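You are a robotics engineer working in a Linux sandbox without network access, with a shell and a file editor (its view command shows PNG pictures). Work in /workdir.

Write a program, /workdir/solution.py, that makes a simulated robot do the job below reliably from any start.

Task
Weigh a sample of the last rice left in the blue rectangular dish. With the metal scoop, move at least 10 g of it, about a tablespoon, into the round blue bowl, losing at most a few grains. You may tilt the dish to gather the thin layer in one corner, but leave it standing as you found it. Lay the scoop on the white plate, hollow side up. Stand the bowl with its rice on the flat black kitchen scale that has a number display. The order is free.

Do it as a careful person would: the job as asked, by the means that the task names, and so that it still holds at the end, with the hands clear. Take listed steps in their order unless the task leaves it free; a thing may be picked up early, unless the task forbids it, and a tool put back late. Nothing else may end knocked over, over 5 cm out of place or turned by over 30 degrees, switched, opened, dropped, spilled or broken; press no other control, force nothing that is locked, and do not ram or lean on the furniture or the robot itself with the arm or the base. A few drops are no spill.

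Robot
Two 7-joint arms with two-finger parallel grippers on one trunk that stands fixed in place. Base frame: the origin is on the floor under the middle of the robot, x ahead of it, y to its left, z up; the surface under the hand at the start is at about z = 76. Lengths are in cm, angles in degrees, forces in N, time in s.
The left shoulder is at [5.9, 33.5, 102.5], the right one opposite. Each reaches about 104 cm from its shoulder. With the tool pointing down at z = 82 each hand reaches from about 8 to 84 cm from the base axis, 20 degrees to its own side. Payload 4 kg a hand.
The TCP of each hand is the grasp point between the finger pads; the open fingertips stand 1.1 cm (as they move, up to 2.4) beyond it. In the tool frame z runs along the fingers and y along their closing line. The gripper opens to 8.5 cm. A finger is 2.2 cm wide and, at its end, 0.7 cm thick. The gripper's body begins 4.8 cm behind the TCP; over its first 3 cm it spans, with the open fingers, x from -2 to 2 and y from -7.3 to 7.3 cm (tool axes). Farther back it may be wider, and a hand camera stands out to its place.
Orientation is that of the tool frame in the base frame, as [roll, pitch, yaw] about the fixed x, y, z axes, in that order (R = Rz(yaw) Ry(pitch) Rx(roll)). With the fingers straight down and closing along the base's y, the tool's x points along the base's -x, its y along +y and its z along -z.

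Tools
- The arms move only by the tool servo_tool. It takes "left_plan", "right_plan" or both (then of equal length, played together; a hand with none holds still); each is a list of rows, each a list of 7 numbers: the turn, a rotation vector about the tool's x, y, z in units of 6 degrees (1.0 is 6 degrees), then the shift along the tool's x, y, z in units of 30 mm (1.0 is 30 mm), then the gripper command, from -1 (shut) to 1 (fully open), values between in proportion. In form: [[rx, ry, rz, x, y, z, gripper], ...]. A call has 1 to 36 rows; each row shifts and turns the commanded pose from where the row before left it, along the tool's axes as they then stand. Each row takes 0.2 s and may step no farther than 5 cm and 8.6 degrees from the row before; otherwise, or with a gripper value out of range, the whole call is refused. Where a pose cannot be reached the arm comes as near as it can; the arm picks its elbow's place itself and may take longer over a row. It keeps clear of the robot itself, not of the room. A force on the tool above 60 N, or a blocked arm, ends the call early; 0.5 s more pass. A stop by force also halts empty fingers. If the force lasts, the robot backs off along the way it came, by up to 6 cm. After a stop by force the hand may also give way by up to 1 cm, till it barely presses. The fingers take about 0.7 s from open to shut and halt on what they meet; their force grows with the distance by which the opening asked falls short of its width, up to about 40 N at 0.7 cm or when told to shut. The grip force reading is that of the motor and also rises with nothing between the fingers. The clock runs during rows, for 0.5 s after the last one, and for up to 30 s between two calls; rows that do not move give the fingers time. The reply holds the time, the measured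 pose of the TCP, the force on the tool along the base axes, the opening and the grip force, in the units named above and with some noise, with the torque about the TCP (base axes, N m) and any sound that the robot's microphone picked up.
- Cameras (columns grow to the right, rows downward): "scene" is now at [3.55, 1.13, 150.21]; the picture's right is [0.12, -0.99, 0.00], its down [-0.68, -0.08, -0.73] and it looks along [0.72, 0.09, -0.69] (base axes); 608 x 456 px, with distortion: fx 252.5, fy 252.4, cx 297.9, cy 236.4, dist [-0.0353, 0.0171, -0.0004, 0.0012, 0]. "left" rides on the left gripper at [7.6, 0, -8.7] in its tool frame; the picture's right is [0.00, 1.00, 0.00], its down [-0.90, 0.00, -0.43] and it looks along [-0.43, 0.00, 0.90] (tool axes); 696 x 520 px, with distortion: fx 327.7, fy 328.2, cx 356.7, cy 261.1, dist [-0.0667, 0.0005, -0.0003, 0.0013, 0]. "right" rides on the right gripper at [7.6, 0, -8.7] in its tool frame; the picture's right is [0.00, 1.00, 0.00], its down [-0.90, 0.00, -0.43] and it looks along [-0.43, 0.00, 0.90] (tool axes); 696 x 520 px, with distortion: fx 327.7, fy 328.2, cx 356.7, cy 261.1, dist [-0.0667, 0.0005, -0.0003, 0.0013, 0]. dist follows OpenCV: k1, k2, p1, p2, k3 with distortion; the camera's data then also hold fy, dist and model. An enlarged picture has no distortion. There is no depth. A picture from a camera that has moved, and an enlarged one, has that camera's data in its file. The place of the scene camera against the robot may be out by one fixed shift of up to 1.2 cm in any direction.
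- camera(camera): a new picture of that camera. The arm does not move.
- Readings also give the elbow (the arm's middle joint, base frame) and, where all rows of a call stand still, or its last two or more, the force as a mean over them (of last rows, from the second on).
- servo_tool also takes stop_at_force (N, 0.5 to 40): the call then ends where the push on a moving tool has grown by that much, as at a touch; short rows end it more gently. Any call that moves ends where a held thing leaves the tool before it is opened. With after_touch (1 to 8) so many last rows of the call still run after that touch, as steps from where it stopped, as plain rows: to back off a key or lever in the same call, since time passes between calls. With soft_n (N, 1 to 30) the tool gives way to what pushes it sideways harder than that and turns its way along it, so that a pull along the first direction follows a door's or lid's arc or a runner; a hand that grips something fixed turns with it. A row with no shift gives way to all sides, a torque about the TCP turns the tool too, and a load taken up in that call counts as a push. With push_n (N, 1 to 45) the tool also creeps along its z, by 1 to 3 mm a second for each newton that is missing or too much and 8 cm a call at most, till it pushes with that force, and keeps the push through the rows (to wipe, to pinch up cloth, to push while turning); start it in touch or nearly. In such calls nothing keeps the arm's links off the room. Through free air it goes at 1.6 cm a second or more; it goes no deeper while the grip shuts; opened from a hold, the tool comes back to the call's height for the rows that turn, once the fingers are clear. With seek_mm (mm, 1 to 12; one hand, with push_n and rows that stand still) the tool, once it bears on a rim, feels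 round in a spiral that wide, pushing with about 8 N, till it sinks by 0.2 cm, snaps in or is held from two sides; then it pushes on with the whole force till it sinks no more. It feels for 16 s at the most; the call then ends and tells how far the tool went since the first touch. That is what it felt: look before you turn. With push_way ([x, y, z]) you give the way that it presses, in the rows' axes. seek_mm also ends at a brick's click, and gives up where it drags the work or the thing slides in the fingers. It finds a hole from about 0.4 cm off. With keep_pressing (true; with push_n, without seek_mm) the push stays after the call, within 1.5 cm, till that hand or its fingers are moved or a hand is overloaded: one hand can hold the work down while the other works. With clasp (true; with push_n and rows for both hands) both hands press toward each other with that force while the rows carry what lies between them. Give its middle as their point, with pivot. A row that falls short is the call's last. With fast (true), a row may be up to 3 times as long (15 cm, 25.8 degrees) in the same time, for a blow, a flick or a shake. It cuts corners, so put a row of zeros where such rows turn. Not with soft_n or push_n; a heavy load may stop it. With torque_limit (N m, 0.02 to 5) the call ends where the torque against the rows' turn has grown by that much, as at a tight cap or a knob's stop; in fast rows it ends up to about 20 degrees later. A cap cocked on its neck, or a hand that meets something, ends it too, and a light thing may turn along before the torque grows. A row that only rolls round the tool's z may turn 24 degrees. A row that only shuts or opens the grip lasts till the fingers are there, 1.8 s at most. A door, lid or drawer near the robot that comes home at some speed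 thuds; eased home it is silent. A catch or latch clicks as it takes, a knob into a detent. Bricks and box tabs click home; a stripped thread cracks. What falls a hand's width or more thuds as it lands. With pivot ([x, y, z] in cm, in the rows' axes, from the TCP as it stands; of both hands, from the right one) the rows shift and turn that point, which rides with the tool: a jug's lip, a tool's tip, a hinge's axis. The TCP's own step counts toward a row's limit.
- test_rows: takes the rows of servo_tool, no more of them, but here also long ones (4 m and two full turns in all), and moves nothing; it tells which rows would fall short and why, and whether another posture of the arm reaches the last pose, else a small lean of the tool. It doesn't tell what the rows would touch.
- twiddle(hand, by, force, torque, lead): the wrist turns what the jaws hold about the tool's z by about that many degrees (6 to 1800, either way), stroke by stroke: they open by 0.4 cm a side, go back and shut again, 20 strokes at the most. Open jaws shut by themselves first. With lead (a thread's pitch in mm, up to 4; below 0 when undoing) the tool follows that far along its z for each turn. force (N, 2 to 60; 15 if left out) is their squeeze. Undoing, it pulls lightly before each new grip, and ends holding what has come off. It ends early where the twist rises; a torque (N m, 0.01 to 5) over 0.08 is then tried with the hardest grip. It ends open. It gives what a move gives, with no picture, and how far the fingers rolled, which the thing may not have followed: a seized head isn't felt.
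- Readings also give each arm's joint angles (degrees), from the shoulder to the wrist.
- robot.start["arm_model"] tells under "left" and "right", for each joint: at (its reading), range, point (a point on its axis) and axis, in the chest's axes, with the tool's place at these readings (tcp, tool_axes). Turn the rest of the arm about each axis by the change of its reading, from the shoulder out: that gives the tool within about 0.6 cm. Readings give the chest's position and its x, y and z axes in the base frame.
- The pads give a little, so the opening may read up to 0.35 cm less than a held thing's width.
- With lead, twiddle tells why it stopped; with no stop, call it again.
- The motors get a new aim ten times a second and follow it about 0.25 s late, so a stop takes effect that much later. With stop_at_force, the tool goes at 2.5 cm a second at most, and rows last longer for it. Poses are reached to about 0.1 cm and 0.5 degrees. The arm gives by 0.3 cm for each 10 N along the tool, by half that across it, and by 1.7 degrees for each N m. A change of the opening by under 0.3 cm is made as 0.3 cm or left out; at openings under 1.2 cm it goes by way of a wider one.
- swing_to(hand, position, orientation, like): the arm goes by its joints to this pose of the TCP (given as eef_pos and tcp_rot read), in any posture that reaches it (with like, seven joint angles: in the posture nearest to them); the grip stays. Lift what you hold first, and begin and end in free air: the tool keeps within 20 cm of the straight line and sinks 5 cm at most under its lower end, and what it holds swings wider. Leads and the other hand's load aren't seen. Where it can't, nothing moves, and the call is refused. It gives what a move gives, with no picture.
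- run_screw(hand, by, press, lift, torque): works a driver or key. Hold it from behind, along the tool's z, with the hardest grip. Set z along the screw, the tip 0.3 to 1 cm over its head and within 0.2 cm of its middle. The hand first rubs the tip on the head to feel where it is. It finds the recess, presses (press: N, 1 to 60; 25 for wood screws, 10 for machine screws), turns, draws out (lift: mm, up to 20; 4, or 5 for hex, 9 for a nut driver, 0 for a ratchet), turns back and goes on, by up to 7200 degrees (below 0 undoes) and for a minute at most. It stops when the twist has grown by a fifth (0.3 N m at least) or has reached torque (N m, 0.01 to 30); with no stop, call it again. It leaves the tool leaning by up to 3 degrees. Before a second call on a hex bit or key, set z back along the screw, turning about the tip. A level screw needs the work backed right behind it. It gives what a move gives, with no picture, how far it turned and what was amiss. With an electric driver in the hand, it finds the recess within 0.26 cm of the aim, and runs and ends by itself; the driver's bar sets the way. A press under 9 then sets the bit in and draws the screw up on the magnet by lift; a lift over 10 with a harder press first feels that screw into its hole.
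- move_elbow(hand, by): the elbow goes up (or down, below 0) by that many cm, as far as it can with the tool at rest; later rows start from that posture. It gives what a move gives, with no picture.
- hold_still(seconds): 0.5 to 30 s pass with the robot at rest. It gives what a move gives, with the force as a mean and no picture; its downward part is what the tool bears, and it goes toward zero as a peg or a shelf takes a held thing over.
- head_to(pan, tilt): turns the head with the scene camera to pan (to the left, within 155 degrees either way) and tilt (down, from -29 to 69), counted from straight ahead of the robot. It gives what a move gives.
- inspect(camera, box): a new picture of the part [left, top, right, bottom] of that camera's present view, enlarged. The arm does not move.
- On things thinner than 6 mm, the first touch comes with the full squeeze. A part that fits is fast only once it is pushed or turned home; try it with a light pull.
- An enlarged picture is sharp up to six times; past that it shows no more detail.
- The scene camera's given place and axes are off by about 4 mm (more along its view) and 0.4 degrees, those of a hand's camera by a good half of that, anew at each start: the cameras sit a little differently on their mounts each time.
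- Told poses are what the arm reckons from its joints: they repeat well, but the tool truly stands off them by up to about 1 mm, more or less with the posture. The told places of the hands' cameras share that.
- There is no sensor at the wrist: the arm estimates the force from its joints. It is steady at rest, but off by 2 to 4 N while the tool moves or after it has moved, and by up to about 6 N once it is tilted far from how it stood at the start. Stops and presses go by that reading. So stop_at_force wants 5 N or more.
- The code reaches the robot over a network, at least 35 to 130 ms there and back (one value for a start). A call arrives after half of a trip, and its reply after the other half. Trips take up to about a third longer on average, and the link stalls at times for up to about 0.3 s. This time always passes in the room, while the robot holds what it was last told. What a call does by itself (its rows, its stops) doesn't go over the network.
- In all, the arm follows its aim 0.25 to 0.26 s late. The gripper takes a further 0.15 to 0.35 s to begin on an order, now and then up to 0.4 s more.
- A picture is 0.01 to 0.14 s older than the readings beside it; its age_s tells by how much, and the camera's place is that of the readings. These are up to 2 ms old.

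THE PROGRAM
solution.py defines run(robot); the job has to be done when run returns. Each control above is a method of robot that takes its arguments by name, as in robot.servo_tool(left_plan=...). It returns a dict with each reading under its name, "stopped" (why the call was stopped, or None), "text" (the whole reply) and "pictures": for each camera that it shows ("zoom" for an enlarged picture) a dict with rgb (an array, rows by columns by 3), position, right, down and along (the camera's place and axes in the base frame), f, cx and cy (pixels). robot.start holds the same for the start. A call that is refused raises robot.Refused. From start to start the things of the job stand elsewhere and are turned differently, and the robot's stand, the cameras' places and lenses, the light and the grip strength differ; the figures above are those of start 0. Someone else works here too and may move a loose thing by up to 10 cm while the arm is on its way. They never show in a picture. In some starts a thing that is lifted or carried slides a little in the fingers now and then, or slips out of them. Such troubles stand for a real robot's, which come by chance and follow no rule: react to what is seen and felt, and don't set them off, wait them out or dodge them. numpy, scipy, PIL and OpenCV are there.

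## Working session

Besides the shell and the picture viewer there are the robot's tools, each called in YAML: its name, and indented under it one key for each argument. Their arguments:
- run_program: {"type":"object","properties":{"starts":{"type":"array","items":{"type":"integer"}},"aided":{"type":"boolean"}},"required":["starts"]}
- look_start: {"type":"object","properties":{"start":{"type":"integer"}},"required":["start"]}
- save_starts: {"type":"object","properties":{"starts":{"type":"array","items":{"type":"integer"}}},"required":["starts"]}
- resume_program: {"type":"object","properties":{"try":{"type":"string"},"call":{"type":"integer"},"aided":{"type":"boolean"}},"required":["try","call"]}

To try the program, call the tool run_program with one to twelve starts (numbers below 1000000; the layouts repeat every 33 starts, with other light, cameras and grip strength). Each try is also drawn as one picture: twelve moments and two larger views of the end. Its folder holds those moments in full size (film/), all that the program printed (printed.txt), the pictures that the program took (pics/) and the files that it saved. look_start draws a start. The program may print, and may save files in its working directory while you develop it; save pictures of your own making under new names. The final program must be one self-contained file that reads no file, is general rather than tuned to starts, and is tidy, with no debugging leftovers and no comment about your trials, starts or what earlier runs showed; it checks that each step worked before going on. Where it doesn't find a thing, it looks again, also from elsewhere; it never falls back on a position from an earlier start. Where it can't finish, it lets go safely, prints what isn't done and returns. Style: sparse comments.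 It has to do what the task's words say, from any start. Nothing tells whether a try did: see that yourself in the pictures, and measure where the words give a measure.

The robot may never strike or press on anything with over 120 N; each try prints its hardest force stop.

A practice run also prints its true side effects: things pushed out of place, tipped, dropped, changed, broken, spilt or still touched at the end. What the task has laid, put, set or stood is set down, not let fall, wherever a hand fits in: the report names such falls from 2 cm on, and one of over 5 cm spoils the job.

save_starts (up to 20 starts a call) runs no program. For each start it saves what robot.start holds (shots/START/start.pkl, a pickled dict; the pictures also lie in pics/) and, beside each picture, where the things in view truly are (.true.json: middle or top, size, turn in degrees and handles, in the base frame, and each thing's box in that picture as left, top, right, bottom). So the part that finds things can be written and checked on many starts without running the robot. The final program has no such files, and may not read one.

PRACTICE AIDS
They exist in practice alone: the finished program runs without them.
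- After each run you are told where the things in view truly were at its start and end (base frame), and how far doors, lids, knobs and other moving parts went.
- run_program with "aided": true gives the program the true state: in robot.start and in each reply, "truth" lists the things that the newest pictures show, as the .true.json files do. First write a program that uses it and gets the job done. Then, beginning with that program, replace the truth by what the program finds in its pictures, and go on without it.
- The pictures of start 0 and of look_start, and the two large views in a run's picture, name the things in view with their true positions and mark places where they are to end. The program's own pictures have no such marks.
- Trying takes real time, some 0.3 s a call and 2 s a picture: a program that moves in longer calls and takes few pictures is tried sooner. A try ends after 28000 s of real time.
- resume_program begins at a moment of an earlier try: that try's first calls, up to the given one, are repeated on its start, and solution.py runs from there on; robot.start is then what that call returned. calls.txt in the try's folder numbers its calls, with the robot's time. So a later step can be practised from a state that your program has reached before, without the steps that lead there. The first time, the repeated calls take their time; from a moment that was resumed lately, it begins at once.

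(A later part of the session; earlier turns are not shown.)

```bash
cd /workdir && cat p_job.py
```

```text
# ---------------------------------------------------------------- the job

AJAR = 0.15
FIRM = 1.83
CLEAR = 12.5
PLATE_FLOOR = 0.8
PAN = np.array([1.8, 0.0, 1.8])
SCOOP_SHAPE = np.vstack([box_corners((0, 4.5, 9, 13.4), (-3.8, 3.8), [0]),
                         box_corners(np.linspace(-8.7, 13.4, 9), [0], [2])])
HAND_SHAPE = np.vstack([box_corners((-1.1, 1.1), (-3.3, 3.3), (2.1, 0)), box_corners((-1.9, 1.9), (-4.6, 4.6), [-3]),
                        box_corners((-2, 2), (-6.6, 6.6), (-5.5, -8)), box_corners((-4, 4), (-3, 3), (-12, -16)),
                        box_corners([9.5], (-2.5, 2.5), [-9])])
PRESS_SHAPE = np.vstack([box_corners([-1], (-12, 12), [8.5]), box_corners((5, 32), (-15, 15), (0, 11))])
DISH_BOXES = ((10.6, 9), (13, 4.8))
FINGERTIPS = box_corners((-1.1, 1.1), (-1.8, 1.8), [2.3])
SHUT_FINGERS = box_corners((-1.9, 1.9), (-2.5, 0, 2.5), [-3])

# One stroke: the lip's place along the dish, its height over the table, and the scoop's pitch.
STROKE = [(-3, 3, 42), (-2.5, 0.5, 42), (0, 0.5, 34), (3, 0.5, 27), (6, 0.5, 20), (8.4, 0.5, 16), (8.2, 1.2, 14),
          (8.2, 3, 10), (8.2, 5, 8)]
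LANES = (-0.5, -2.8, -1.5)

# Square cm of visible rice: worth a trip to the bowl, a fair load, carried in all, and in the bowl for over 10 g.
SOME_RICE, FAIR_LOAD, ENOUGH_CARRIED, ENOUGH_IN_BOWL = 4.0, 5.5, 12.0, 38.0


def lip_at(frame, x, y, z, pitch):
    return frame @ shift(x, y, z) @ turn("y", pitch) @ shift(*-LIP)


def rolled(frame, z, angle, slope=50):
    """The scoop with its lip at height z, rolled about a sloping axis through the lip."""
    return frame @ shift(0, 0, z) @ turn("y", slope) @ turn("x", -angle) @ turn("y", -27.6) @ shift(*-LIP)


def gap_to_box(frame, half, points):
    """The distance of each point from a rectangle, below 0 inside it."""
    outside = np.abs(apply(inv(frame), points)[..., :2]) - half
    return norm(np.maximum(outside, 0), axis=-1) + np.minimum(outside.max(-1), 0)


def outline_block(thing, pose):
    rim = np.vstack([curve for curve, _ in thing.curves(None)])
    return apply(pose, np.vstack([rim, rim * [0.6, 0.6, 0]]))


def pitch_of(scoop):
    return -np.degrees(np.arcsin(scoop[2, 0]))


def on_table(scoop):
    return scoop[2, 3] < TABLE + 0.4


def slanting_grasp(scoop, lean=52):
    return hand_pose((scoop @ PINCH)[:3, 3], yaw_of(scoop) + 180, lean - pitch_of(scoop)) @ shift(0, 0, -0.8)


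def top_grasp(scoop, side=180):
    return hand_pose(apply(scoop, (-1.9, 0, 2.05)) + 0.7 * UP, yaw_of(scoop) + side)


class Job:
    def __init__(self, robot):
        self.robot = robot
        self.arms = Arms(robot)
        self.places = {}
        self.hints = []             # weak fits during a search; they count where several views agree
        self.unmoved = None         # the thing that a search has just found in its old place
        self.grip = None            # the scoop's pose in the left hand
        self.first_grip = None
        self.unseen = False         # the last look could not tell how the scoop sits
        self.camera_error = np.eye(4)
        self.hold = None            # the bowl's pose in the right hand
        self.setbacks = 0
        self.strokes = 0
        self.deeper = 0.0
        self.load = 0.0
        self.carried = 0.0

    # ---- finding things

    def spot(self, view, thing, anywhere=False):
        """Update the thing's place from a view; False if it does not show there."""
        known = self.places.get(thing.name)
        free = view.free.copy()
        for other in {BOWL.name: (DISH,), SCALE.name: (DISH, BOWL)}.get(thing.name, ()):
            if other.name in self.places:
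                view.hide(outline_block(other, self.places[other.name]), 2 * (thing is not BOWL))
        if thing is SCOOP and BAR.name in self.places:
            view.hide(apply(self.places[BAR.name], PRESS_SHAPE))
        if thing is PLATE:
            view.hide_glare()
        if known is not None and not anywhere:
            box = known[:2, 3] - 12, known[:2, 3] + 12
        else:
            beside_dish = thing is PLATE or thing is SCOOP and known is None
            right = self.places[DISH.name][1, 3] + 10 if beside_dish else view.eye[1] - 48
            box = (44, right), (88, right + 96)
        if thing is SCOOP:
            thing = thing._replace(possible=self.could_lie)
        fit, enough = find(view, thing, *box), thing.enough
        if known is not None:
            same = fit_on_table(view, thing, known)
            if same.score > fit.score - 0.05 and same.seen > 0.3 and apart(same.pose, known)[0] < 1.2:
                fit, enough = same, enough * min(1, 0.45 + same.seen)
            if thing.name in ASKEW and (known[2, 3] > TABLE + 0.5 or anywhere and fit.score < enough + 0.05):
                askew = self.find_askew(view, thing, known[:2, 3])
                if askew.score > max(fit.score + 0.05, thing.enough + 0.03):
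                    fit = askew
        view.free = free
        if anywhere:
            enough *= 0.8 if sum(apart(fit.pose, hint)[0] < 1 for hint in self.hints) > 1 else 1
            self.hints.append(fit.pose)
            if thing.name == SCOOP.name and fit.seen < 0.6:
                return False
        if fit.score >= enough:
            self.places[thing.name] = fit.pose
        return fit.score >= enough

    def find_askew(self, view, thing, near):
        if thing.name == SCOOP.name:
            fit = find_in_dish(view, self.dish_frame())
            if fit.score > 0.76:
                return fit
        return best_of(find(view, way._replace(possible=thing.possible), near - 14, near + 14) for way in ASKEW[thing.name])

    def could_lie(self, scoop):
        """False where the scoop would be off the table's front or would pass through the dish's wall."""
        dish = self.places[DISH.name]
        keel = apply(scoop, np.vstack([HANDLE_AXIS, np.linspace(0, 1, 14)[:, None] * LIP]))
        gaps = gap_to_box(dish, (9.5, 8), keel[keel[:, 2] < TABLE + 4.5])
        return apply(scoop, (3, 0, 0))[0] > dish[0, 3] - 10 and not (any(gaps < -1) and any(gaps > 1))

    def search(self, hand, thing):
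        """Look for the thing from above, from several places."""
        known = self.places.get(thing.name)
        x, y = (62, SHOULDER[hand][1]) if known is None else known[:2, 3]
        self.hints = []
        for dx, dy in ((0, 0), (0, 16), (0, -16), (9, 0), (-7, 0)):
            view = self.view_from_above(hand, x + dx, y + dy)
            if self.spot(view, thing, anywhere=True):
                return view
        raise Setback(f"the {thing.name} was not found")

    def in_sight(self, hand, view, thing):
        """Follow the thing in a close view; False if the hand had to go and search for it."""
        before, trusted = self.places[thing.name], self.unmoved is thing
        self.unmoved = None
        if self.spot(view, thing) or trusted:
            return True
        self.search(hand, thing)
        if apart(before, self.places[thing.name])[0] < 2:
            self.unmoved = thing
        return False

    def view_from_above(self, hand, x, y):
        if hand == "right" and self.hold is not None:
            self.carry_bowl(shift(-5, 0, 12) @ self.bowl_aloft(x, y), cm=2.5)
            return self.look_past_bowl()
        if hand == "right" and self.grip is not None:
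            self.wait_over_dish()
        self.rise(hand, TABLE + 16)
        beside_scoop = hand == "left" and self.grip is not None
        pose = self.arms.overlook(hand, x - 20 * beside_scoop, y, 100 if hand == "left" else -70)
        self.arms.move(hand, pose, by_joints=True)
        return self.look_past_scoop() if beside_scoop else self.arms.look(hand)

    def rise(self, hand, height=TABLE + 24):
        """Straight up, and toward the shoulder where the arm is stretched out."""
        tool = self.arms.pose(hand)
        if tool[2, 3] < height - 1:
            up = shift(0, 0, height - tool[2, 3]) @ tool
            arm = apply(up, WRIST) - SHOULDER[hand]
            self.arms.move(hand, shift(*min(0, 71 / norm(arm) - 1) * arm[:2], 0) @ up)

    def lookout(self):
        """From here the right hand sees into the bowl and leaves room for the scoop."""
        bowl = self.places[BOWL.name][:3, 3]
        return self.arms.aim("right", bowl + [-10, -19, 45], bowl, -70)

    def survey(self):
        arms = self.arms
        arms.unwind("left", arms.overlook("left", 62, 32, 10))
        arms.unwind("right", arms.overlook("right", 62, -22, 0))
        views = {hand: arms.look(hand) for hand in SHOULDER}
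        self.spot(views["right"], BAR)
        for hand, thing in (("left", DISH), ("right", SCALE), ("right", BOWL), ("left", SCOOP), ("left", PLATE)):
            if not self.spot(views[hand], thing) and not (thing is DISH and self.spot(views["right"], thing)):
                self.search(hand, thing)

    # ---- taking the scoop

    def behind_row(self, points):
        """How far the points reach past the row of dishes, toward the tall appliances at the back."""
        return points[:, 0].max() - self.places[DISH.name][0, 3] - 15

    def gap(self, points):
        """How far the points stay from the dish and the plate, sideways, where they are not above them."""
        gaps = [20.0]
        low = points[points[:, 2] < TABLE + 6.8]
        if len(low):
            gaps += [gap_to_box(self.places[DISH.name], half, low).min() for half in DISH_BOXES]
        low = points[points[:, 2] < TABLE + 2.6]
        if len(low):
            gaps.append(norm(low[:, :2] - self.places[PLATE.name][:2, 3], axis=1).min() - 10)
        return min(gaps)

    def room(self, scoop, tool):
        """The clearance for the hand to come down on a scoop on the table and to lift it."""
        hand = apply(tool, HAND_SHAPE)
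        return min(self.gap(hand), -self.behind_row(hand), self.gap(apply(scoop, SCOOP_SHAPE)) + 0.7)

    def working_grasp(self, scoop):
        """The hand's pose on the handle, slanting from behind, or None where the arm cannot get there."""
        for lean in range(52, 43, -1):
            tool = slanting_grasp(scoop, lean)
            if wrist_reach("left", tool) > 25.3:
                free = self.room(scoop, tool) > 0.3 if on_table(scoop) else pitch_of(scoop) > 8
                return tool if free and -115 < yaw_of(scoop) < 70 and wrist_reach("left", tool) < 66 else None
        return None

    def approach_scoop(self, pose_for, height):
        """Look from that height above the hand's pose on the scoop; gives the pose, or None if the scoop lies elsewhere."""
        arms = self.arms
        before = self.places[SCOOP.name]
        tool = pose_for(before)
        arms.play({"left": arms.route("left", [shift(0.5, 0, 14) @ tool, shift(0, 0, height) @ tool], by_joints=True),
                   "right": arms.route("right", [self.lookout()], by_joints=True)})
        if not self.in_sight("left", arms.look("left"), SCOOP):
            return None
        scoop = self.places[SCOOP.name]
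        if apart(scoop @ PINCH, before @ PINCH)[0] > 2 or apart(level(scoop), level(before))[1] > 12:
            self.rise("left", tool[2, 3] + 14)
            return None
        better = pose_for(scoop)
        return level(scoop) @ inv(level(before)) @ tool if better is None else better

    def close_on_scoop(self, grasp_for):
        """Come down on the handle and shut; False if the scoop turned out to lie elsewhere."""
        arms = self.arms
        arms.fingers["left"] = AJAR
        tool = self.approach_scoop(grasp_for, 5)
        if tool is None:
            return False
        if arms.move("left", shift(0, 0, 2.8) @ tool, tool, cm=2, stop_at_force=10):
            arms.move("left", shift(0, 0, 0.3) @ arms.pose("left"))
        self.shut_on_handle()
        return True

    def shut_on_handle(self):
        if not 1.1 < self.arms.set_fingers("left", SHUT) < 2.7:
            raise Setback("the fingers missed the scoop's handle")
        self.grip = self.first_grip = inv(self.arms.pose("left")) @ self.places[SCOOP.name]

    def take_scoop(self):
        if self.setbacks:
            self.search("left", SCOOP)
        for _ in range(8):
            if self.working_grasp(self.places[SCOOP.name]) is None:
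                self.turn_scoop_round()
            elif self.close_on_scoop(self.working_grasp):
                self.lift_for_work()
                return
        raise Setback("the scoop could not be taken")

    def lift_scoop(self, height):
        tool = self.arms.pose("left")
        back = max(-0.3, self.behind_row(apply(tool @ self.grip, SCOOP_SHAPE)))
        self.arms.move("left", shift(-back, 0, height) @ tool, cm=2.8)

    def lift_for_work(self):
        self.check_fresh_grip()
        self.lift_scoop(13)
        if not on_table(self.places[SCOOP.name]):
            self.load = self.look_past_scoop().load

    def check_fresh_grip(self):
        """While the scoop still lies on the table, any height or pitch seen in it is the camera's error."""
        tool = self.arms.pose("left")
        self.look_past_scoop(margin=0)
        if self.loose() or apart(self.grip @ PINCH, self.first_grip @ PINCH)[0] > 1.6:
            self.grip = None
            raise Setback("the fingers did not get a good grip on the scoop")
        if on_table(self.places[SCOOP.name]):
            seen = tool @ inv(self.camera_error) @ self.grip
            ray = seen[:3, 3] - (tool @ self.arms.mount["left"])[:3, 3]
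            origin = seen[:3, 3] + ray * (TABLE + LYING[0][2, 3] - seen[2, 3]) / ray[2]
            true = motion([*origin, *swing(seen[:3, 0], seen[:3, 0] * [1, 1, 0])]) @ shift(*-seen[:3, 3]) @ seen
            cm, degrees = apart(seen, true)
            if cm < 1.2 and degrees < 3:
                self.camera_error = inv(tool) @ true @ inv(seen) @ tool
                self.grip = inv(tool) @ true
        self.first_grip = self.grip

    def free_places(self):
        """Places between the dish and the plate where the scoop could lie ready for the working grasp, best first."""
        dish = self.places[DISH.name]
        middle = apply(self.places[SCOOP.name], (2.3, 0, 0))
        rated = []
        for yaw in range(-60, 21, 20):
            options = []
            for x in dish[0, 3] + np.arange(-3, 6, 2):
                for y in dish[1, 3] + np.arange(17, 45, 1.5):
                    place = standing(x, y, yaw) @ shift(-2.3, 0, 0) @ LYING[0]
                    shape = apply(place, SCOOP_SHAPE)
                    gap = self.gap(shape)
                    tool = self.working_grasp(place) if gap > 1 and self.behind_row(shape) < -2 else None
                    if tool is not None:
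                        gap = min(gap, self.gap(apply(tool, HAND_SHAPE)), 4)
                        options.append((0.1 * np.hypot(x - middle[0], y - middle[1]) + 0.01 * abs(yaw + 20) - 2 * gap
                                        + max(0, 31 - wrist_reach("left", tool)), place))
            rated += sorted(options, key=lambda option: option[0])[:1]
        return [place for _, place in sorted(rated, key=lambda option: option[0])]
< truncated lines 315-402 >
...rist_reach("left", place @ inv(self.first_grip)) - 40))

    def lay_scoop(self):
        self.hold_scoop_firmly()
        if self.load > 1:
            self.hover(DISH, lambda: lip_at(self.dish_frame(), 2, -1, CLEAR, 8), cm=2, degrees=4)
            self.tip_out(self.dish_frame() @ shift(2, -1, 0))
        self.hover(PLATE, lambda: shift(0, 0, 10) @ self.laying_pose(self.place_on_plate()) @ self.grip, by_joints=True)
        self.put_scoop_down(self.place_on_plate())
        view = self.search("left", SCOOP)
        scoop = self.places[SCOOP.name]
        view.hide(apply(scoop, SCOOP_SHAPE + [0, 0, 1.5]), 4)
        self.spot(view, PLATE)
        if norm((apply(scoop, (4.8, 0, 0)) - self.places[PLATE.name][:3, 3])[:2]) > 3.5:
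            raise Setback("the scoop is not on the plate")

    # ---- scooping and pouring

    def carry(self, *poses, **options):
        self.arms.move("left", *(pose @ inv(self.grip) for pose in poses), about=apply(self.grip, LIP), **options)

    def feel_scoop(self):
        if self.arms.opening("left") < 0.9:
            raise Setback("the scoop slipped out of the fingers")

    def loose(self):
        """The handle tapers, so the fingers close further as it slides toward their edge."""
        sag = norm(swing(self.first_grip[:3, 0], self.grip[:3, 0]))
        return self.arms.opening("left") < FIRM or sag > 14 or apart(self.first_grip, self.grip)[1] > 32 or self.unseen

    def reseat(self):
        """Rest the scoop in the dish, its handle on the rim, and take a fresh grip."""
        def rest():
            return lip_at(self.dish_frame(), 7.6, self.lane(LANES[0]), 0.5, 13)

        arms = self.arms
        self.rise("left", TABLE + 22)
        arms.move("left", shift(0, 0, 15) @ self.laying_pose(rest()), cm=2.5, degrees=6, by_joints=self.load < 1)
        self.spot(self.look_past_scoop(), DISH)
        tool = self.laying_pose(rest())
        arms.move("left", shift(0, 0, 15) @ tool, shift(0, 0, 8) @ tool, cm=2.5)
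        arms.move("left", tool, cm=0.8, stop_at_force=8)
        arms.set_fingers("left", -0.2)
        self.grip, self.places[SCOOP.name] = None, rest()
        arms.move("left", slanting_grasp(rest()), cm=0.6, degrees=4, stop_at_force=8)
        self.shut_on_handle()
        self.lift_for_work()

    def look_past_scoop(self, margin=0.13):
        """Measure how the scoop sits in the fingers, and give the view with the scoop blanked out."""
        self.feel_scoop()
        view = self.arms.look("left")
        fit = fit_held_scoop(view, view.tool @ inv(self.camera_error) @ self.grip, margin)
        self.unseen = fit.score < 0.6
        if not self.unseen:
            self.grip = self.camera_error @ inv(view.tool) @ fit.pose
        view.load = grain_area(view, fit.pose @ shift(11.4, 0, 0.6), 3, 3.5, lambda x, y: (x < 1) & (np.abs(y) < 2.2))
        view.hide(apply(fit.pose, np.vstack([SCOOP_RIM, box_corners((0, 14), (-2.6, 2.6), (0, 2))])), 6)
        view.hide(apply(fit.pose, box_corners((-8.7, 0), (-1.2, 1.2), [2.3])), 6)
        return view

    def wait_over_dish(self):
        self.carry(lip_at(self.dish_frame(), -4, -1, CLEAR, 20), cm=3, by_joints=self.load < 1)

    def watch_bowl(self):
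        view = self.arms.enlarge("right", self.places[BOWL.name][:3, 3] + 4 * UP, 16)
        view.hide(apply(self.arms.pose("left") @ self.grip, np.vstack([SCOOP_RIM, SCOOP_SHAPE])), 12)
        return view

    def hover(self, thing, pose_for, **options):
        """Bring the scoop over the thing until a look finds both as they were expected, or the grip loose."""
        arms = self.arms
        for _ in range(6):
            if apart(arms.pose("right"), self.lookout())[0] > 2:
                arms.move("right", self.lookout(), by_joints=True)
            self.carry(pose_for(), **options)
            hand, view = "left", self.look_past_scoop()
            scoop = arms.pose("left") @ self.grip
            if self.loose() and thing is not PLATE:
                return False
            if thing is BOWL:
                hand, view = "right", self.watch_bowl()
            if self.in_sight(hand, view, thing) and norm((apply(scoop, LIP) - apply(pose_for(), LIP))[:2]) < 2.5:
                return True
        raise Setback(f"the scoop could not be brought over the {thing.name}")

    def dish_frame(self):
        """On the table under the dish's middle, with x along the dish toward the robot's right."""
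        dish = self.places[DISH.name]
        return standing(*dish[:2, 3], -90 + wrap(2 * (yaw_of(dish) + 90)) / 2)

    def too_near_press(self, point):
        """How far to draw back a lip at that point so that the scoop's side clears the sandwich press's handle."""
        if BAR.name not in self.places:
            return np.clip(point[0] - self.places[DISH.name][0, 3] - 0.5, 0, 3)
        x, y, _ = apply(inv(self.places[BAR.name]), point)
        return np.clip(x + 6.3, 0, 3) * (abs(y) < 20)

    def lane(self, wanted):
        return min(wanted, -self.too_near_press(self.places[DISH.name][:3, 3]))

    def dig(self):
        """One stroke along the dish's floor, which gathers the rice against the far end."""
        lane = LANES[self.strokes % len(LANES)]
        if self.hover(DISH, lambda: lip_at(self.dish_frame(), 0, lane, CLEAR, 24), by_joints=True):
            self.strokes += 1
            path = [lip_at(self.dish_frame(), x, self.lane(lane), z - self.deeper, pitch) for x, z, pitch in STROKE]
            self.carry(path[0], cm=2.5)
            self.carry(*path[1:], cm=0.8, degrees=3)
            self.carry(lip_at(self.dish_frame(), 7.5, self.lane(lane), CLEAR, 8), cm=1.5)
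            self.load = self.look_past_scoop().load
            if self.load < FAIR_LOAD and not self.loose():
                self.deeper = min(0.5, self.deeper + 0.25)

    def pouring_frame(self):
        """On the table under the bowl, clear of the press, with x pointing away from the dish as reach allows."""
        spot = self.places[BOWL.name][:3, 3] + [0, -1.2, 0]
        spot[0] -= self.too_near_press(spot)
        x, y, _ = spot - self.places[DISH.name][:3, 3] - [-2, 15, 0]
        first = np.clip(np.degrees(np.arctan2(y, x)), -100, -60)
        for yaw in np.arange(first, -45, 4):
            frame = standing(*spot[:2], yaw)
            if wrist_reach("left", rolled(frame, 0, 175) @ inv(self.grip)) < 62:
                break
        return frame

    def tip_out(self, frame):
        """The rice clings until the scoop is past upright, which the arm reaches by rolling it round its lip."""
        self.carry(*(rolled(frame, 6.5 - angle / 90, angle) for angle in range(0, 176, 25)), cm=3)
        self.carry(rolled(frame, 6.5, 175, 40), rolled(frame, 9.5, 175, 18), cm=2, degrees=4)
        remains = self.look_past_scoop().load
        self.carry(rolled(frame, CLEAR, 175))
        if remains > max(self.load / 2, 2):
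            raise Setback("the rice did not leave the scoop")
        self.load = 0.0

    def pour(self):
        load = self.load
        if not self.hover(BOWL, lambda: lip_at(self.pouring_frame(), 0, 0, CLEAR, 8), cm=2, degrees=4):
            return False
        self.tip_out(self.pouring_frame())
        self.carried += load
        return True

    def rice_in_bowl(self):
        """Square cm of rice in the bowl, seen by the right hand while the scoop waits over the dish."""
        self.wait_over_dish()
        view = self.watch_bowl()
        if not self.spot(view, BOWL):
            self.search("right", BOWL)
            view = self.watch_bowl()
        return grain_area(view, self.places[BOWL.name] @ shift(0, 0, 1.8), 7, 7, lambda x, y: np.hypot(x, y) < 5.2)

    def hold_scoop_firmly(self):
        if self.grip is None:
            self.take_scoop()
        if self.loose():
            self.reseat()

    def move_rice(self):
        for _ in range(30):
            self.hold_scoop_firmly()
            if self.load >= SOME_RICE:
                if self.pour() and self.carried > ENOUGH_CARRIED and self.rice_in_bowl() > ENOUGH_IN_BOWL:
                    return
            elif self.strokes < 10:
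                self.dig()
            else:
                break
        raise DeadEnd("too little rice reached the bowl")

    # ---- the bowl

    def way_out(self):
        """The shortest slide that takes the bowl from under the sandwich press's handle."""
        centre = self.places[BOWL.name][:3, 3]
        if centre[2] > TABLE + 0.5:
            return np.zeros(3)
        if BAR.name not in self.places:
            return np.array([min(0, self.places[DISH.name][0, 3] - 3 - centre[0]), 0, 0])

        def cost(step):
            at = centre + step
            bar = gap_to_box(self.places[BAR.name] @ shift(2.6, 0, 0), (4, 11.5), at) - 7.5
            dish = min(gap_to_box(self.places[DISH.name], half, at) for half in DISH_BOXES) - 7.5
            scale = gap_to_box(self.places[SCALE.name], (11, 8.5), at) - 5.6
            return norm(step) + 10 * (max(0, 1.2 - bar) + max(0, 0.5 - dish) + max(0, 0.5 - scale))

        return min((np.array([x, y, 0]) for x in np.arange(-10, 0.1, 0.5) for y in np.arange(-6, 0.1, 0.5)), key=cost)

    def take_bowl(self):
        arms = self.arms
        grasp = RIM @ turn("y", -17) @ hand_pose((0, 0, 0), -90)
        arms.fingers["right"] = AJAR
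        view = self.search("right", BOWL)
        self.spot(view, SCALE)
        self.spot(view, BAR)
        for _ in range(6):
            before = self.places[BOWL.name]
            arms.move("right", before @ grasp @ shift(0, 0, -14), before @ grasp @ shift(0, 0, -6), by_joints=True)
            if self.in_sight("right", arms.look("right"), BOWL) and apart(before, self.places[BOWL.name])[0] < 1.5:
                break
        else:
            raise Setback("the bowl could not be taken")
        bowl = self.places[BOWL.name]
        arms.move("right", bowl @ grasp @ shift(0, 0, -4), bowl @ grasp, cm=2)
        if not 0.4 < arms.set_fingers("right", SHUT) < 2.4:
            raise Setback("the fingers missed the bowl's rim")
        self.hold = inv(arms.pose("right")) @ bowl
        out = shift(*self.way_out())
        del self.places[BOWL.name]
        self.carry_bowl(shift(0, 0, 0.25) @ out @ bowl, self.bowl_aloft(*(out @ bowl)[:2, 3]), cm=1.2)

    def bowl_aloft(self, x, y):
        """The bowl sags in the fingers, so it is carried with its far side turned up a little."""
        return shift(x, y, TABLE + 4.5) @ RIM @ turn("y", -6) @ inv(RIM)

    def carry_bowl(self, *poses, **options):
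        self.arms.move("right", *(pose @ inv(self.hold) for pose in poses), **options)

    def look_past_bowl(self):
        view = self.arms.look("right")
        fit = fit_held_bowl(view, view.tool @ self.hold)
        if self.arms.opening("right") < 0.4 or fit.score < 0.55:
            raise Setback("the bowl is not seen in the fingers")
        self.hold = inv(view.tool) @ fit.pose
        view.hide(apply(fit.pose, np.vstack([ring(7.5, 6.8), ring(7, 4), ring(4, 0)])), 6)
        return view

    def bring_bowl_over_scale(self):
        for _ in range(6):
            pan = apply(self.places[SCALE.name], PAN)
            x, y = (self.arms.pose("right") @ self.hold)[:2, 3]
            self.carry_bowl(self.bowl_aloft(min(x, pan[0]), pan[1] + np.clip(y - pan[1], -4, 4)),
                            self.bowl_aloft(*pan[:2]), cm=2.5)
            if self.in_sight("right", self.look_past_bowl(), SCALE):
                if norm(apply(self.places[SCALE.name], PAN) - pan) < 1.5:
                    return
        raise Setback("the scale was not found under the bowl")

    def put_bowl_down(self, point):
        arms = self.arms
        self.carry_bowl(shift(*point + 1.2 * UP), cm=1.5)
        self.carry_bowl(shift(*point - 0.3 * UP), cm=0.5, stop_at_force=9)
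        arms.set_fingers("right", AJAR)
        self.hold = None
        self.places[BOWL.name] = shift(*point)
        arms.move("right", arms.pose("right") @ shift(0, 0, -12))

    def weigh(self):
        if self.hold is None:
            self.take_bowl()
        self.bring_bowl_over_scale()
        self.put_bowl_down(apply(self.places[SCALE.name], PAN))
        self.spot(self.search("right", BOWL), SCALE)
        bowl = self.places[BOWL.name]
        if norm(bowl[:3, 3] - apply(self.places[SCALE.name], PAN)) > 3 or bowl[2, 2] < 0.99:
            raise Setback("the bowl does not stand on the scale")

    # ---- setbacks

    def regroup(self):
        """See what the hands still hold and lift them clear. What they have lost may lie askew under them."""
        arms = self.arms
        if self.grip is not None and arms.set_fingers("left", SHUT) < 0.9:
            self.places[SCOOP.name] = shift(0, 0, 1) @ level(arms.pose("left") @ self.grip)
            self.grip, self.load = None, 0.0
        if self.hold is not None and arms.set_fingers("right", SHUT) < 0.4:
            self.places[BOWL.name] = shift(0, 0, 1) @ level(arms.pose("right") @ self.hold)
            self.hold = None
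        for hand, held in (("left", self.grip), ("right", self.hold)):
            if held is None:
                if arms.fingers[hand] < AJAR:
                    arms.set_fingers(hand, AJAR)
                self.withdraw(hand)
        if self.grip is not None:
            self.rise("left")

    def withdraw(self, hand):
        """Take an empty hand up and to its own side, out of any awkward posture."""
        with suppress(Setback):
            self.rise(hand)
        self.arms.unwind(hand, self.arms.overlook(hand, 62, SHOULDER[hand][1], 100 if hand == "left" else -70))

    def let_go(self):
        """Put down whatever is still held."""
        if self.grip is not None:
            self.lay_scoop_at((self.free_places() + [self.place_on_plate()])[0])
        if self.hold is not None:
            pan = apply(self.places[SCALE.name], PAN)
            self.carry_bowl(self.bowl_aloft(*pan[:2]), cm=2.5)
            self.put_bowl_down(pan)

    def attempt(self, step, tries):
        for _ in range(tries):
            try:
                step()
                return True
            except Setback as setback:
                print(f"Setback: {setback}.")
                self.setbacks += 1
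                if isinstance(setback, DeadEnd):
                    break
            try:
                self.regroup()
            except Setback as setback:
                print(f"Setback: {setback}.")
        return False


def run(robot):
    job = Job(robot)
    if not job.attempt(job.survey, 2):
        print("Not done: any of the job, as not all of its things were found.")
        return
    if not job.attempt(job.move_rice, 8):
        print("Not done: moving 10 g of rice into the bowl.")
    if not job.attempt(job.lay_scoop, 5):
        print("Not done: laying the scoop on the plate.")
    if not job.attempt(job.weigh, 5):
        print("Not done: standing the bowl on the scale.")
    job.attempt(job.let_go, 2)
```

```bash
cd /workdir && sed -n 312,405p p_job.py
```

```text
                                        + max(0, 31 - wrist_reach("left", tool)), place))
            rated += sorted(options, key=lambda option: option[0])[:1]
        return [place for _, place in sorted(rated, key=lambda option: option[0])]

    def turn_scoop_round(self):
        """Take the scoop from straight above and lay it down again with its handle toward the arm."""
        now = self.places[SCOOP.name]
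        sides = [side for side in (180, 0) if not on_table(now) or self.room(now, top_grasp(now, side)) > 0.3]
        for place in self.free_places():
            for side in sides:
                if self.arms.can_reach("left", top_grasp(now, side), top_grasp(place, side)):
                    if self.close_on_scoop(lambda scoop: top_grasp(scoop, side)):
                        self.first_grip = inv(top_grasp(place, side)) @ place
                        self.lift_scoop(9)
                        self.lay_scoop_at(place)
                    return
        if on_table(now) and len(sides) < 2:
            self.slide_scoop_clear()
        else:
            for thing in (SCOOP, PLATE, DISH):
                self.search("left", thing)
            raise Setback("there was no room to turn the scoop round")

    def pressing_pose(self, scoop):
        """Shut fingers standing in the scoop's hollow, as near its middle as the surroundings allow."""
        def merit(tool):
            return min(1.5, self.gap(apply(tool, SHUT_FINGERS)), -self.behind_row(apply(tool, HAND_SHAPE)))

        return max((hand_pose(apply(level(scoop), (x, y, 2.4)), 100) for y in (0, -0.8, 0.8) for x in (5.5, 8, 3, 10.5)),
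                   key=merit)

    def way_clear(self, scoop):
        """The shortest slide that leaves room round the scoop's handle."""
        def cost(step):
            moved = shift(*step) @ scoop
            overhang = self.places[DISH.name][0, 3] - 5 - apply(moved, (4, 0, 0))[0]
            return norm(step) + 10 * max(0, 2.5 - self.room(moved, top_grasp(moved))) + 10 * max(0, overhang)

        return min((np.array([x, y, 0]) for x in range(-9, 10) for y in range(-9, 10)), key=cost)

    def slide_scoop_clear(self):
        arms = self.arms
        arms.fingers["left"] = SHUT
        tool = self.approach_scoop(self.pressing_pose, 9)
        if tool is None:
            return
        arms.move("left", shift(0, 0, 1.5) @ tool, tool, cm=1.5, stop_at_force=8)
        if apart(arms.pose("left"), tool)[0] > 1.5:
            raise Setback("the fingers did not get into the scoop's hollow")
        slide = shift(*self.way_clear(self.places[SCOOP.name]))
        arms.move("left", slide @ arms.pose("left"), cm=0.6, push_n=8)
        self.places[SCOOP.name] = slide @ self.places[SCOOP.name]
        self.search("left", SCOOP)

    # ---- putting the scoop down

    def laying_pose(self, place):
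        """The hand's pose that lays the scoop there; much sag or twist is left to the table to take out."""
        pinch = (self.grip @ PINCH)[:3, 3]
        usual = place @ inv(self.first_grip)
        slip = Rotation.from_matrix((self.first_grip @ inv(self.grip))[:3, :3]).as_rotvec(degrees=True)
        tool = usual @ motion([0, 0, 0, *slip * min(1, 10 / (norm(slip) + 1e-9))])
        tool[:3, 3] += (place @ PINCH)[:3, 3] - apply(tool, pinch)
        return shift(0, 0, max(0.05, place[2, 3] + 0.2 - apply(tool, FINGERTIPS)[:, 2].min())) @ tool

    def lay_scoop_at(self, place):
        """Any turning is done toward the table's front, away from the appliances."""
        def drawn_back(tool):
            return shift(min(0, self.places[DISH.name][0, 3] - 2 - apply(tool, middle)[0]), 0, 0) @ tool

        middle = apply(self.grip, (2.3, 0, 1.5))
        above = shift(0, 0, 9) @ self.laying_pose(place)
        self.arms.move("left", drawn_back(self.arms.pose("left")))
        self.arms.move("left", drawn_back(above), above, degrees=7, about=middle, by_joints=True)
        self.put_scoop_down(place)

    def put_scoop_down(self, place):
        arms = self.arms
        self.feel_scoop()
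        tool = self.laying_pose(place)
        arms.move("left", shift(0, 0, 2) @ tool, cm=2)
        arms.move("left", tool, cm=0.5, stop_at_force=12)
        arms.set_fingers("left", AJAR)
        self.grip = None
        self.places[SCOOP.name] = place
        arms.move("left", shift(0, 0, 4) @ tool, shift(0, 0, 12) @ tool, cm=3)

    def place_on_plate(self):
        x, y = self.places[PLATE.name][:2, 3]
        options = [standing(x, y, yaw) @ shift(-4.8, 0, PLATE_FLOOR) @ LYING[0] for yaw in range(-70, 11, 10)]
        return min(options, key=lambda place: abs(wrist_reach("left", place @ inv(self.first_grip)) - 40))

    def lay_scoop(self):
        self.hold_scoop_firmly()
```

```bash
cd /workdir && cat p_head.py p_things.py p_move.py
```

```text
"""Scoop a sample of rice from the dish into the bowl, lay the scoop on the plate, stand the bowl on the scale.

Units are cm and degrees; poses are 4x4 matrices in the base frame.
"""
from collections import namedtuple
from contextlib import suppress

import cv2
import numpy as np
from numpy.linalg import inv, norm
from scipy.interpolate import CubicSpline
from scipy.optimize import least_squares
from scipy.spatial.transform import Rotation

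TABLE = 76.0
UP = np.array([0.0, 0.0, 1.0])


# ---------------------------------------------------------------- geometry

def turn(axis, degrees):
    T = np.eye(4)
    i = "xyz".index(axis)
    j, k = (i + 1) % 3, (i + 2) % 3
    T[j, j] = T[k, k] = np.cos(np.radians(degrees))
    T[k, j] = np.sin(np.radians(degrees))
    T[j, k] = -T[k, j]
    return T


def shift(x, y, z):
    T = np.eye(4)
    T[:3, 3] = x, y, z
    return T


def frame_of(origin, axes):
    T = shift(*origin)
    T[:3, :3] = np.transpose(axes)
    return T


def motion(v):
    T = shift(*v[:3])
    T[:3, :3] = Rotation.from_rotvec(np.radians(v[3:])).as_matrix()
    return T


def apply(T, points):
    return np.asarray(points, float) @ T[:3, :3].T + T[:3, 3]


def standing(x, y, yaw=0.0):
    return shift(x, y, TABLE) @ turn("z", yaw)


def yaw_of(T):
    return np.degrees(np.arctan2(T[1, 0], T[0, 0]))


def level(T):
    return standing(*T[:2, 3], yaw_of(T))


def wrap(degrees):
    return (degrees + 180) % 360 - 180


def apart(A, B):
    """Distance and angle between two poses."""
    cos = (np.trace(A[:3, :3].T @ B[:3, :3]) - 1) / 2
    return norm(A[:3, 3] - B[:3, 3]), np.degrees(np.arccos(np.clip(cos, -1, 1)))


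def resample(points, step):
    points = np.asarray(points, float)
    s = np.r_[0, np.cumsum(norm(np.diff(points, axis=0), axis=1))]
    at = np.linspace(0, s[-1], max(3, int(s[-1] / step) + 1))
    return np.stack([np.interp(at, s, c) for c in points.T], 1)


def rounded_box(half_x, half_y, radius, z, step=0.7):
    corners = []
    for k, (sx, sy) in enumerate([(1, 1), (-1, 1), (-1, -1), (1, -1)]):
        a = np.radians(90 * k + np.linspace(0, 90, 12))
        corners.append(np.c_[sx * (half_x - radius) + radius * np.cos(a),
                             sy * (half_y - radius) + radius * np.sin(a), np.full(12, z)])
    return resample(np.vstack(corners + [corners[0][:1]]), step)


def ring(radius, z):
    return rounded_box(radius, radius, radius, z, 0.5)


# ---------------------------------------------------------------- the things

# curves(eye) gives the outlines as seen from that point, each with the sign of the step in `channel`
# from its left to its right side (0: either). `contrast` is the step that counts as a full edge, `rough`
# the outline's error, `rests` the poses in which the thing lies on the table and `slack` how far they may
# be off. `tones` lists sets of points that have to look white (True) or dark (False), and possible(pose)
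# rules out poses that the thing cannot have.
Thing = namedtuple("Thing", "name curves channel contrast rough height yaws enough slack tones rests possible",
                   defaults=[(1, 1, 0, 0, 0, 5), [], [np.eye(4)], lambda pose: True])

DISH_RIM = rounded_box(10.15, 8.62, 3.1, 6.0)
DISH_EAR = resample([(10.8, -5.1, 5.8), (12.3, -4.2, 5.8), (12.85, -3.4, 5.8), (13.0, -2.5, 5.8),
                     (13.0, 2.5, 5.8), (12.85, 3.4, 5.8), (12.3, 4.2, 5.8), (10.8, 5.1, 5.8)], 0.7)
DISH_CURVES = [(DISH_RIM, 1), (DISH_EAR, -1), (DISH_EAR * [-1, -1, 1], -1)]
BOWL_CURVES = [(ring(7.3, 6.8), 1)]
RIM = shift(-7.1, 0, 5.7)
PLATE_CURVES = [(ring(9.9, 2.0), -1)]
PLATE_TONES = [(np.vstack([ring(radius, 1.5) for radius in (4, 6, 8)]), True), (ring(13, 0), True)]
SCALE_CURVES = [(rounded_box(11.0, 8.5, 2.0, 1.8), 1), (rounded_box(1.2, 3.0, 0.1, 1.8, 0.5) + [-8.6, 0, 0], -1)]
HALF_BAR = np.array([(5.5, 11.9, 8.5), (2.0, 11.8, 8.5), (0.5, 11.1, 8.5), (-0.7, 9.7, 8.5), (-1.1, 7.9, 8.5)])
BAR_CURVES = [(resample(np.r_[HALF_BAR, (HALF_BAR * [1, -1, 1])[::-1]], 0.6), 1),
              (resample([(1.1, -7.5, 8.5), (1.1, 7.5, 8.5)], 0.9), 1)]
BAR_TONES = [(np.vstack([resample([(1.5, y, 8.5), (5, y, 8.5)], 0.5) for y in (-10.6, 10.6)]), False)]

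# Scoop frame: origin under the back plate, x toward the lip, z out of the hollow.
LIP = np.array([13.4, 0.0, 0.0])
PINCH = shift(-2.4, 0, 2.1)
LYING = [shift(0, 0, 0.03) @ turn("x", roll) for roll in (-10, 10)]
HALF_RIM = np.array([(13.35, 0, 0.14), (13.27, 0.8, 0.31), (13.02, 1.5, 0.59), (12.9, 2.1, 0.99), (12.2, 2.83, 1.46),
                     (11, 3.52, 2.11), (9.5, 3.71, 2.74), (8, 3.77, 3.16), (6, 3.76, 3.35), (3, 3.7, 3.35),
                     (0, 3.51, 3.37)])
SCOOP_RIM = resample(CubicSpline(np.arange(21), np.r_[(HALF_RIM * [1, -1, 1])[::-1], HALF_RIM[1:]],
                                 bc_type="natural")(np.linspace(0, 20, 81)), 0.5)
SCOOP_BACK = resample([(0.1, 3.2, 3.37), (0.1, -3.2, 3.37)], 0.4)
HANDLE_X = np.linspace(-0.8, -7.7, 15)
HANDLE_AXIS = np.c_[HANDLE_X, 0 * HANDLE_X, 1.88 - 0.09 * HANDLE_X]
HANDLE_RADIUS = np.interp(-HANDLE_X, [0, 1, 2.5, 4, 5.5, 7, 8], [0.99, 0.79, 0.81, 0.97, 1.09, 1.11, 1.0])[:, None]


def scoop_curves(eye):
    side = np.cross([1, 0, -0.09], HANDLE_AXIS - eye)
    side /= norm(side, axis=1)[:, None]
    back = np.cross(HANDLE_AXIS[-1] - eye, side[-1])
    back *= -np.sign(back[0]) / norm(back)
    a = np.radians(np.linspace(-60, 60, 5))[:, None]
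    end = HANDLE_AXIS[-1] + HANDLE_RADIUS[-1] * (np.cos(a) * back + np.sin(a) * side[-1])
    return [(SCOOP_RIM, 0), (SCOOP_BACK, 0), (HANDLE_AXIS + side * HANDLE_RADIUS, 0),
            (HANDLE_AXIS - side * HANDLE_RADIUS, 0), (end, 0)]


DISH = Thing("dish", lambda eye: DISH_CURVES, "dark blue", 0.15, 0.15, 6.0, range(0, 180, 4), 0.62)
BOWL = Thing("bowl", lambda eye: BOWL_CURVES, "dark blue", 0.12, 0.2, 6.8, [0], 0.68, (1, 1, 0, 0, 0, 0))
PLATE = Thing("plate", lambda eye: PLATE_CURVES, "crisp", 0.02, 0.2, 2.0, [0], 0.57, (1, 1, 0, 0, 0, 0), PLATE_TONES)
SCALE = Thing("scale", lambda eye: SCALE_CURVES, "light", 0.35, 0.15, 1.8, range(0, 360, 4), 0.6)
SCOOP = Thing("scoop", scoop_curves, "light", 0.1, 0.06, 2.6, range(0, 360, 4), 0.68, (1, 1, 0, 4, 0, 5),
              [(rounded_box(13.5, 6.5, 5, 1) + [2.5, 0, 0], True)], LYING)
BAR = Thing("sandwich press handle", lambda eye: BAR_CURVES, "light", 0.25, 0.15, 8.5, range(-40, 41, 4), 0.6,
            tones=BAR_TONES)

# How the bowl and the scoop may lie when they do not rest on the bare table.
ASKEW = {
    BOWL.name: [BOWL._replace(height=6.8 + z, rests=[shift(0, 0, z)], slack=(1, 1, 0.7, 8, 8, 0)) for z in (0.6, 1.8)],
    SCOOP.name: [SCOOP._replace(height=2.6 + z, rests=[shift(0, 0, z) @ turn("y", pitch)], slack=(1, 1, 1, 15, 6, 5),
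                                tones=[]) for z, pitch in ((0.4, 0), (4.2, 13), (7, 26), (1.8, -20), (5.5, 0))]}
SCOOP_IN_DISH = SCOOP._replace(slack=(1, 1, 0.3, 8, 3, 5), tones=[],
                               rests=[shift(0, 0, 3.7) @ turn("y", 12.5) @ turn("x", roll) for roll in (0, -12, 12)])


# ---------------------------------------------------------------- moving

DOWN = turn("y", 180)
SHOULDER = {"left": np.array([5.9, 33.5, 102.5]), "right": np.array([5.9, -33.5, 102.5])}
WRIST = np.array([0.0, 0.0, -31.0])
SHUT = -1.0


class Setback(Exception):
    """A step did not work out."""


class DeadEnd(Setback):
    """Trying the step again would not help."""


def hand_pose(point, yaw, lean=0.0):
    """Fingers down, then leaning toward the camera's side."""
    return shift(*point) @ turn("z", yaw) @ DOWN @ turn("y", lean)


def swing(a, b):
    """The shortest rotation vector that takes direction a to direction b."""
    axis = np.cross(a, b)
    return axis / (norm(axis) + 1e-12) * np.degrees(np.arctan2(norm(axis), np.dot(a, b)))


def difference(A, B):
    """The shift and the rotation vector that lead from A to B, in A's axes."""
    step = inv(A) @ B
    return np.r_[step[:3, 3], Rotation.from_matrix(step[:3, :3]).as_rotvec(degrees=True)]


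def wrist_reach(hand, tool):
    return norm((apply(tool, WRIST) - SHOULDER[hand])[:2])


def camera_pose(picture):
    return frame_of(picture["position"], [picture["right"], picture["down"], picture["along"]])


class Linkage:
    """An arm's joints, from the model that the robot gives."""

    def __init__(self, start, hand):
        model = start["arm_model"][hand]
        self.chest = frame_of(start["chest position"], start["chest axes"])
        self.tool = frame_of(model["tcp"], model["tool_axes"])
        self.at, self.points, self.axes = (np.array(model[key], float) for key in ("at", "point", "axis"))
        self.limits = np.transpose(model["range"])

    def forward(self, angles):
        turns = Rotation.from_rotvec(self.axes * (angles - self.at)[:, None], degrees=True).as_matrix()
        T = self.chest
        for R, point in zip(turns, self.points):
            T = T @ frame_of(point - R @ point, R.T)
        return T @ self.tool

    def easy_posture(self, pose):
        """Joint angles for the pose with the elbow up and the forearm hardly twisted, and how far they miss it."""
        def misfit(angles):
            return np.r_[difference(self.forward(angles), pose) * [1, 1, 1, 0.5, 0.5, 0.5],
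                         0.004 * angles[2], 0.007 * angles[4]]

        best = min((least_squares(misfit, [0, 40, 0, 90, 0, 50, roll], bounds=self.limits, max_nfev=40)
                    for roll in (-80, 80)), key=lambda result: result.cost)
        return best.x, norm(best.fun[:6])


class Arms:
    """Leads the hands through poses and takes their pictures."""

    def __init__(self, robot):
        self.robot = robot
        self.reading = robot.start
        self.fingers = {hand: 1.0 for hand in SHOULDER}
        self.linkage = {hand: Linkage(robot.start, hand) for hand in SHOULDER}
        self.mount = {hand: inv(self.pose(hand)) @ camera_pose(robot.start["pictures"][hand]) for hand in SHOULDER}

    def pose(self, hand):
        turned = Rotation.from_euler("xyz", self.reading[hand + "_tcp_rot"], degrees=True)
        return frame_of(self.reading[hand + "_eef_pos"], turned.as_matrix().T)

    def opening(self, hand):
        return self.reading[hand + "_opening"]

    def can_reach(self, hand, *poses):
        return all(self.linkage[hand].easy_posture(pose)[1] < 0.1 for pose in poses)

    def route(self, hand, targets, cm=4.8, degrees=8.4, about=(0, 0, 0), by_joints=False):
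        """Poses through the targets, with the tool point `about` going in straight lines.

        With by_joints the hand turns on the first leg as it would if the joints went straight to an
        easy posture, which keeps the wrist from flipping over and running into its limits.
        """
        def attitude(share):
            if by_joints:
                return self.linkage[hand].forward(now + share * (easy - now))
            return start @ motion(share * difference(start, target))

        if by_joints:
            now = np.array(self.reading[hand + "_joint angles"])
            easy, miss = self.linkage[hand].easy_posture(targets[0])
            by_joints = miss < 0.5
        steps = [self.pose(hand)]
        for target in targets:
            start = steps[-1]
            a, b = apply(start, about), apply(target, about)
            count, excess = 0, 2
            while excess > 1:
                count = int(count * min(excess, 2)) + 1
                leg = [frame_of(a + share * (b - a), attitude(share)[:3, :3].T) @ inv(shift(*about))
                       for share in np.arange(1, count) / count] + [target]
                excess = np.max([np.divide(apart(p, q), (cm, degrees)) for p, q in zip([start] + leg, leg)])
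                if by_joints:
                    excess = max(excess, np.abs(easy - now).max() / (12 * count))
            steps += leg
            by_joints = False
        return steps

    def rows(self, hand, steps, count):
        moves = [difference(a, b) for a, b in zip(steps, steps[1:])] + [np.zeros(6)] * (count + 1 - len(steps))
        return [[float(v) for v in (*move[3:] / 6, *move[:3] / 3, self.fingers[hand])] for move in moves]

    def play(self, routes, **options):
        """Run the routes together; True if they ended at a touch that was asked for."""
        count = max(len(steps) for steps in routes.values()) - 1
        plans = {hand + "_plan": self.rows(hand, steps, count) for hand, steps in routes.items()}
        for first in range(0, count, 36):
            try:
                self.reading = self.robot.servo_tool(**{k: v[first:first + 36] for k, v in plans.items()}, **options)
            except self.robot.Refused as refusal:
                raise Setback(f"a move was refused ({refusal})")
            if self.reading["stopped"]:
                if "stop_at_force" in options:
                    return True
                raise Setback(f"a move was stopped ({self.reading['stopped']})")
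            for hand, steps in routes.items():
                cm, degrees = apart(self.pose(hand), steps[:first + 37][-1])
                if cm > 1.5 or degrees > 5:
                    raise Setback("a pose was out of reach")
        return False

    def move(self, hand, *targets, cm=4.8, degrees=8.4, about=(0, 0, 0), by_joints=False, **options):
        return self.play({hand: self.route(hand, targets, cm, degrees, about, by_joints)}, **options)

    def unwind(self, hand, pose):
        """Take an empty hand to the pose in the easy posture, whatever posture the arm is in."""
        angles = Rotation.from_matrix(pose[:3, :3]).as_euler("xyz", degrees=True)
        try:
            self.reading = self.robot.swing_to(hand=hand, position=pose[:3, 3].tolist(), orientation=angles.tolist(),
                                               like=self.linkage[hand].easy_posture(pose)[0].tolist())
        except self.robot.Refused:
            self.move(hand, pose)

    def set_fingers(self, hand, command):
        self.fingers[hand] = command
        self.reading = self.robot.servo_tool(**{hand + "_plan": [[0, 0, 0, 0, 0, 0, command]]})
        return self.opening(hand)

    def look(self, hand):
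        picture = self.robot.camera(camera=hand)["pictures"][hand]
        view = View(picture)
        view.tool = camera_pose(picture) @ inv(self.mount[hand])
        hide_fingers(view, view.tool, self.opening(hand))
        return view

    def enlarge(self, hand, point, radius):
        """A close view of what lies within that radius of the point."""
        lens = self.robot.start["pictures"][hand]
        size = np.array(np.shape(lens["rgb"])[1::-1])
        *across, depth = apply(inv(self.pose(hand) @ self.mount[hand]), point)
        half = size * min(0.5, radius * lens["f"] / depth / size[1])
        middle = np.clip(np.array(across) * lens["f"] / depth + (lens["cx"], lens["cy"]), half, size - half)
        box = [int(v) for v in (*middle - half, *middle + half)]
        return View(self.robot.inspect(camera=hand, box=box)["pictures"]["zoom"])

    def aim(self, hand, eye, point, yaw):
        """The pose with the camera at eye and the point in the part of the picture above the fingers."""
        upright = hand_pose((0, 0, 0), yaw)
        lean = swing(apply(upright, (-0.17, 0, 1)), np.subtract(point, eye))
        return motion([*eye, *lean]) @ upright @ inv(shift(*self.mount[hand][:3, 3]))

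    def overlook(self, hand, x, y, yaw):
        offset = np.array([x, y]) - SHOULDER[hand][:2]
        eye = np.r_[SHOULDER[hand][:2] + offset * min(1, 47 / norm(offset)), TABLE + 44]
        return self.aim(hand, eye, (x, y, TABLE), yaw)
```

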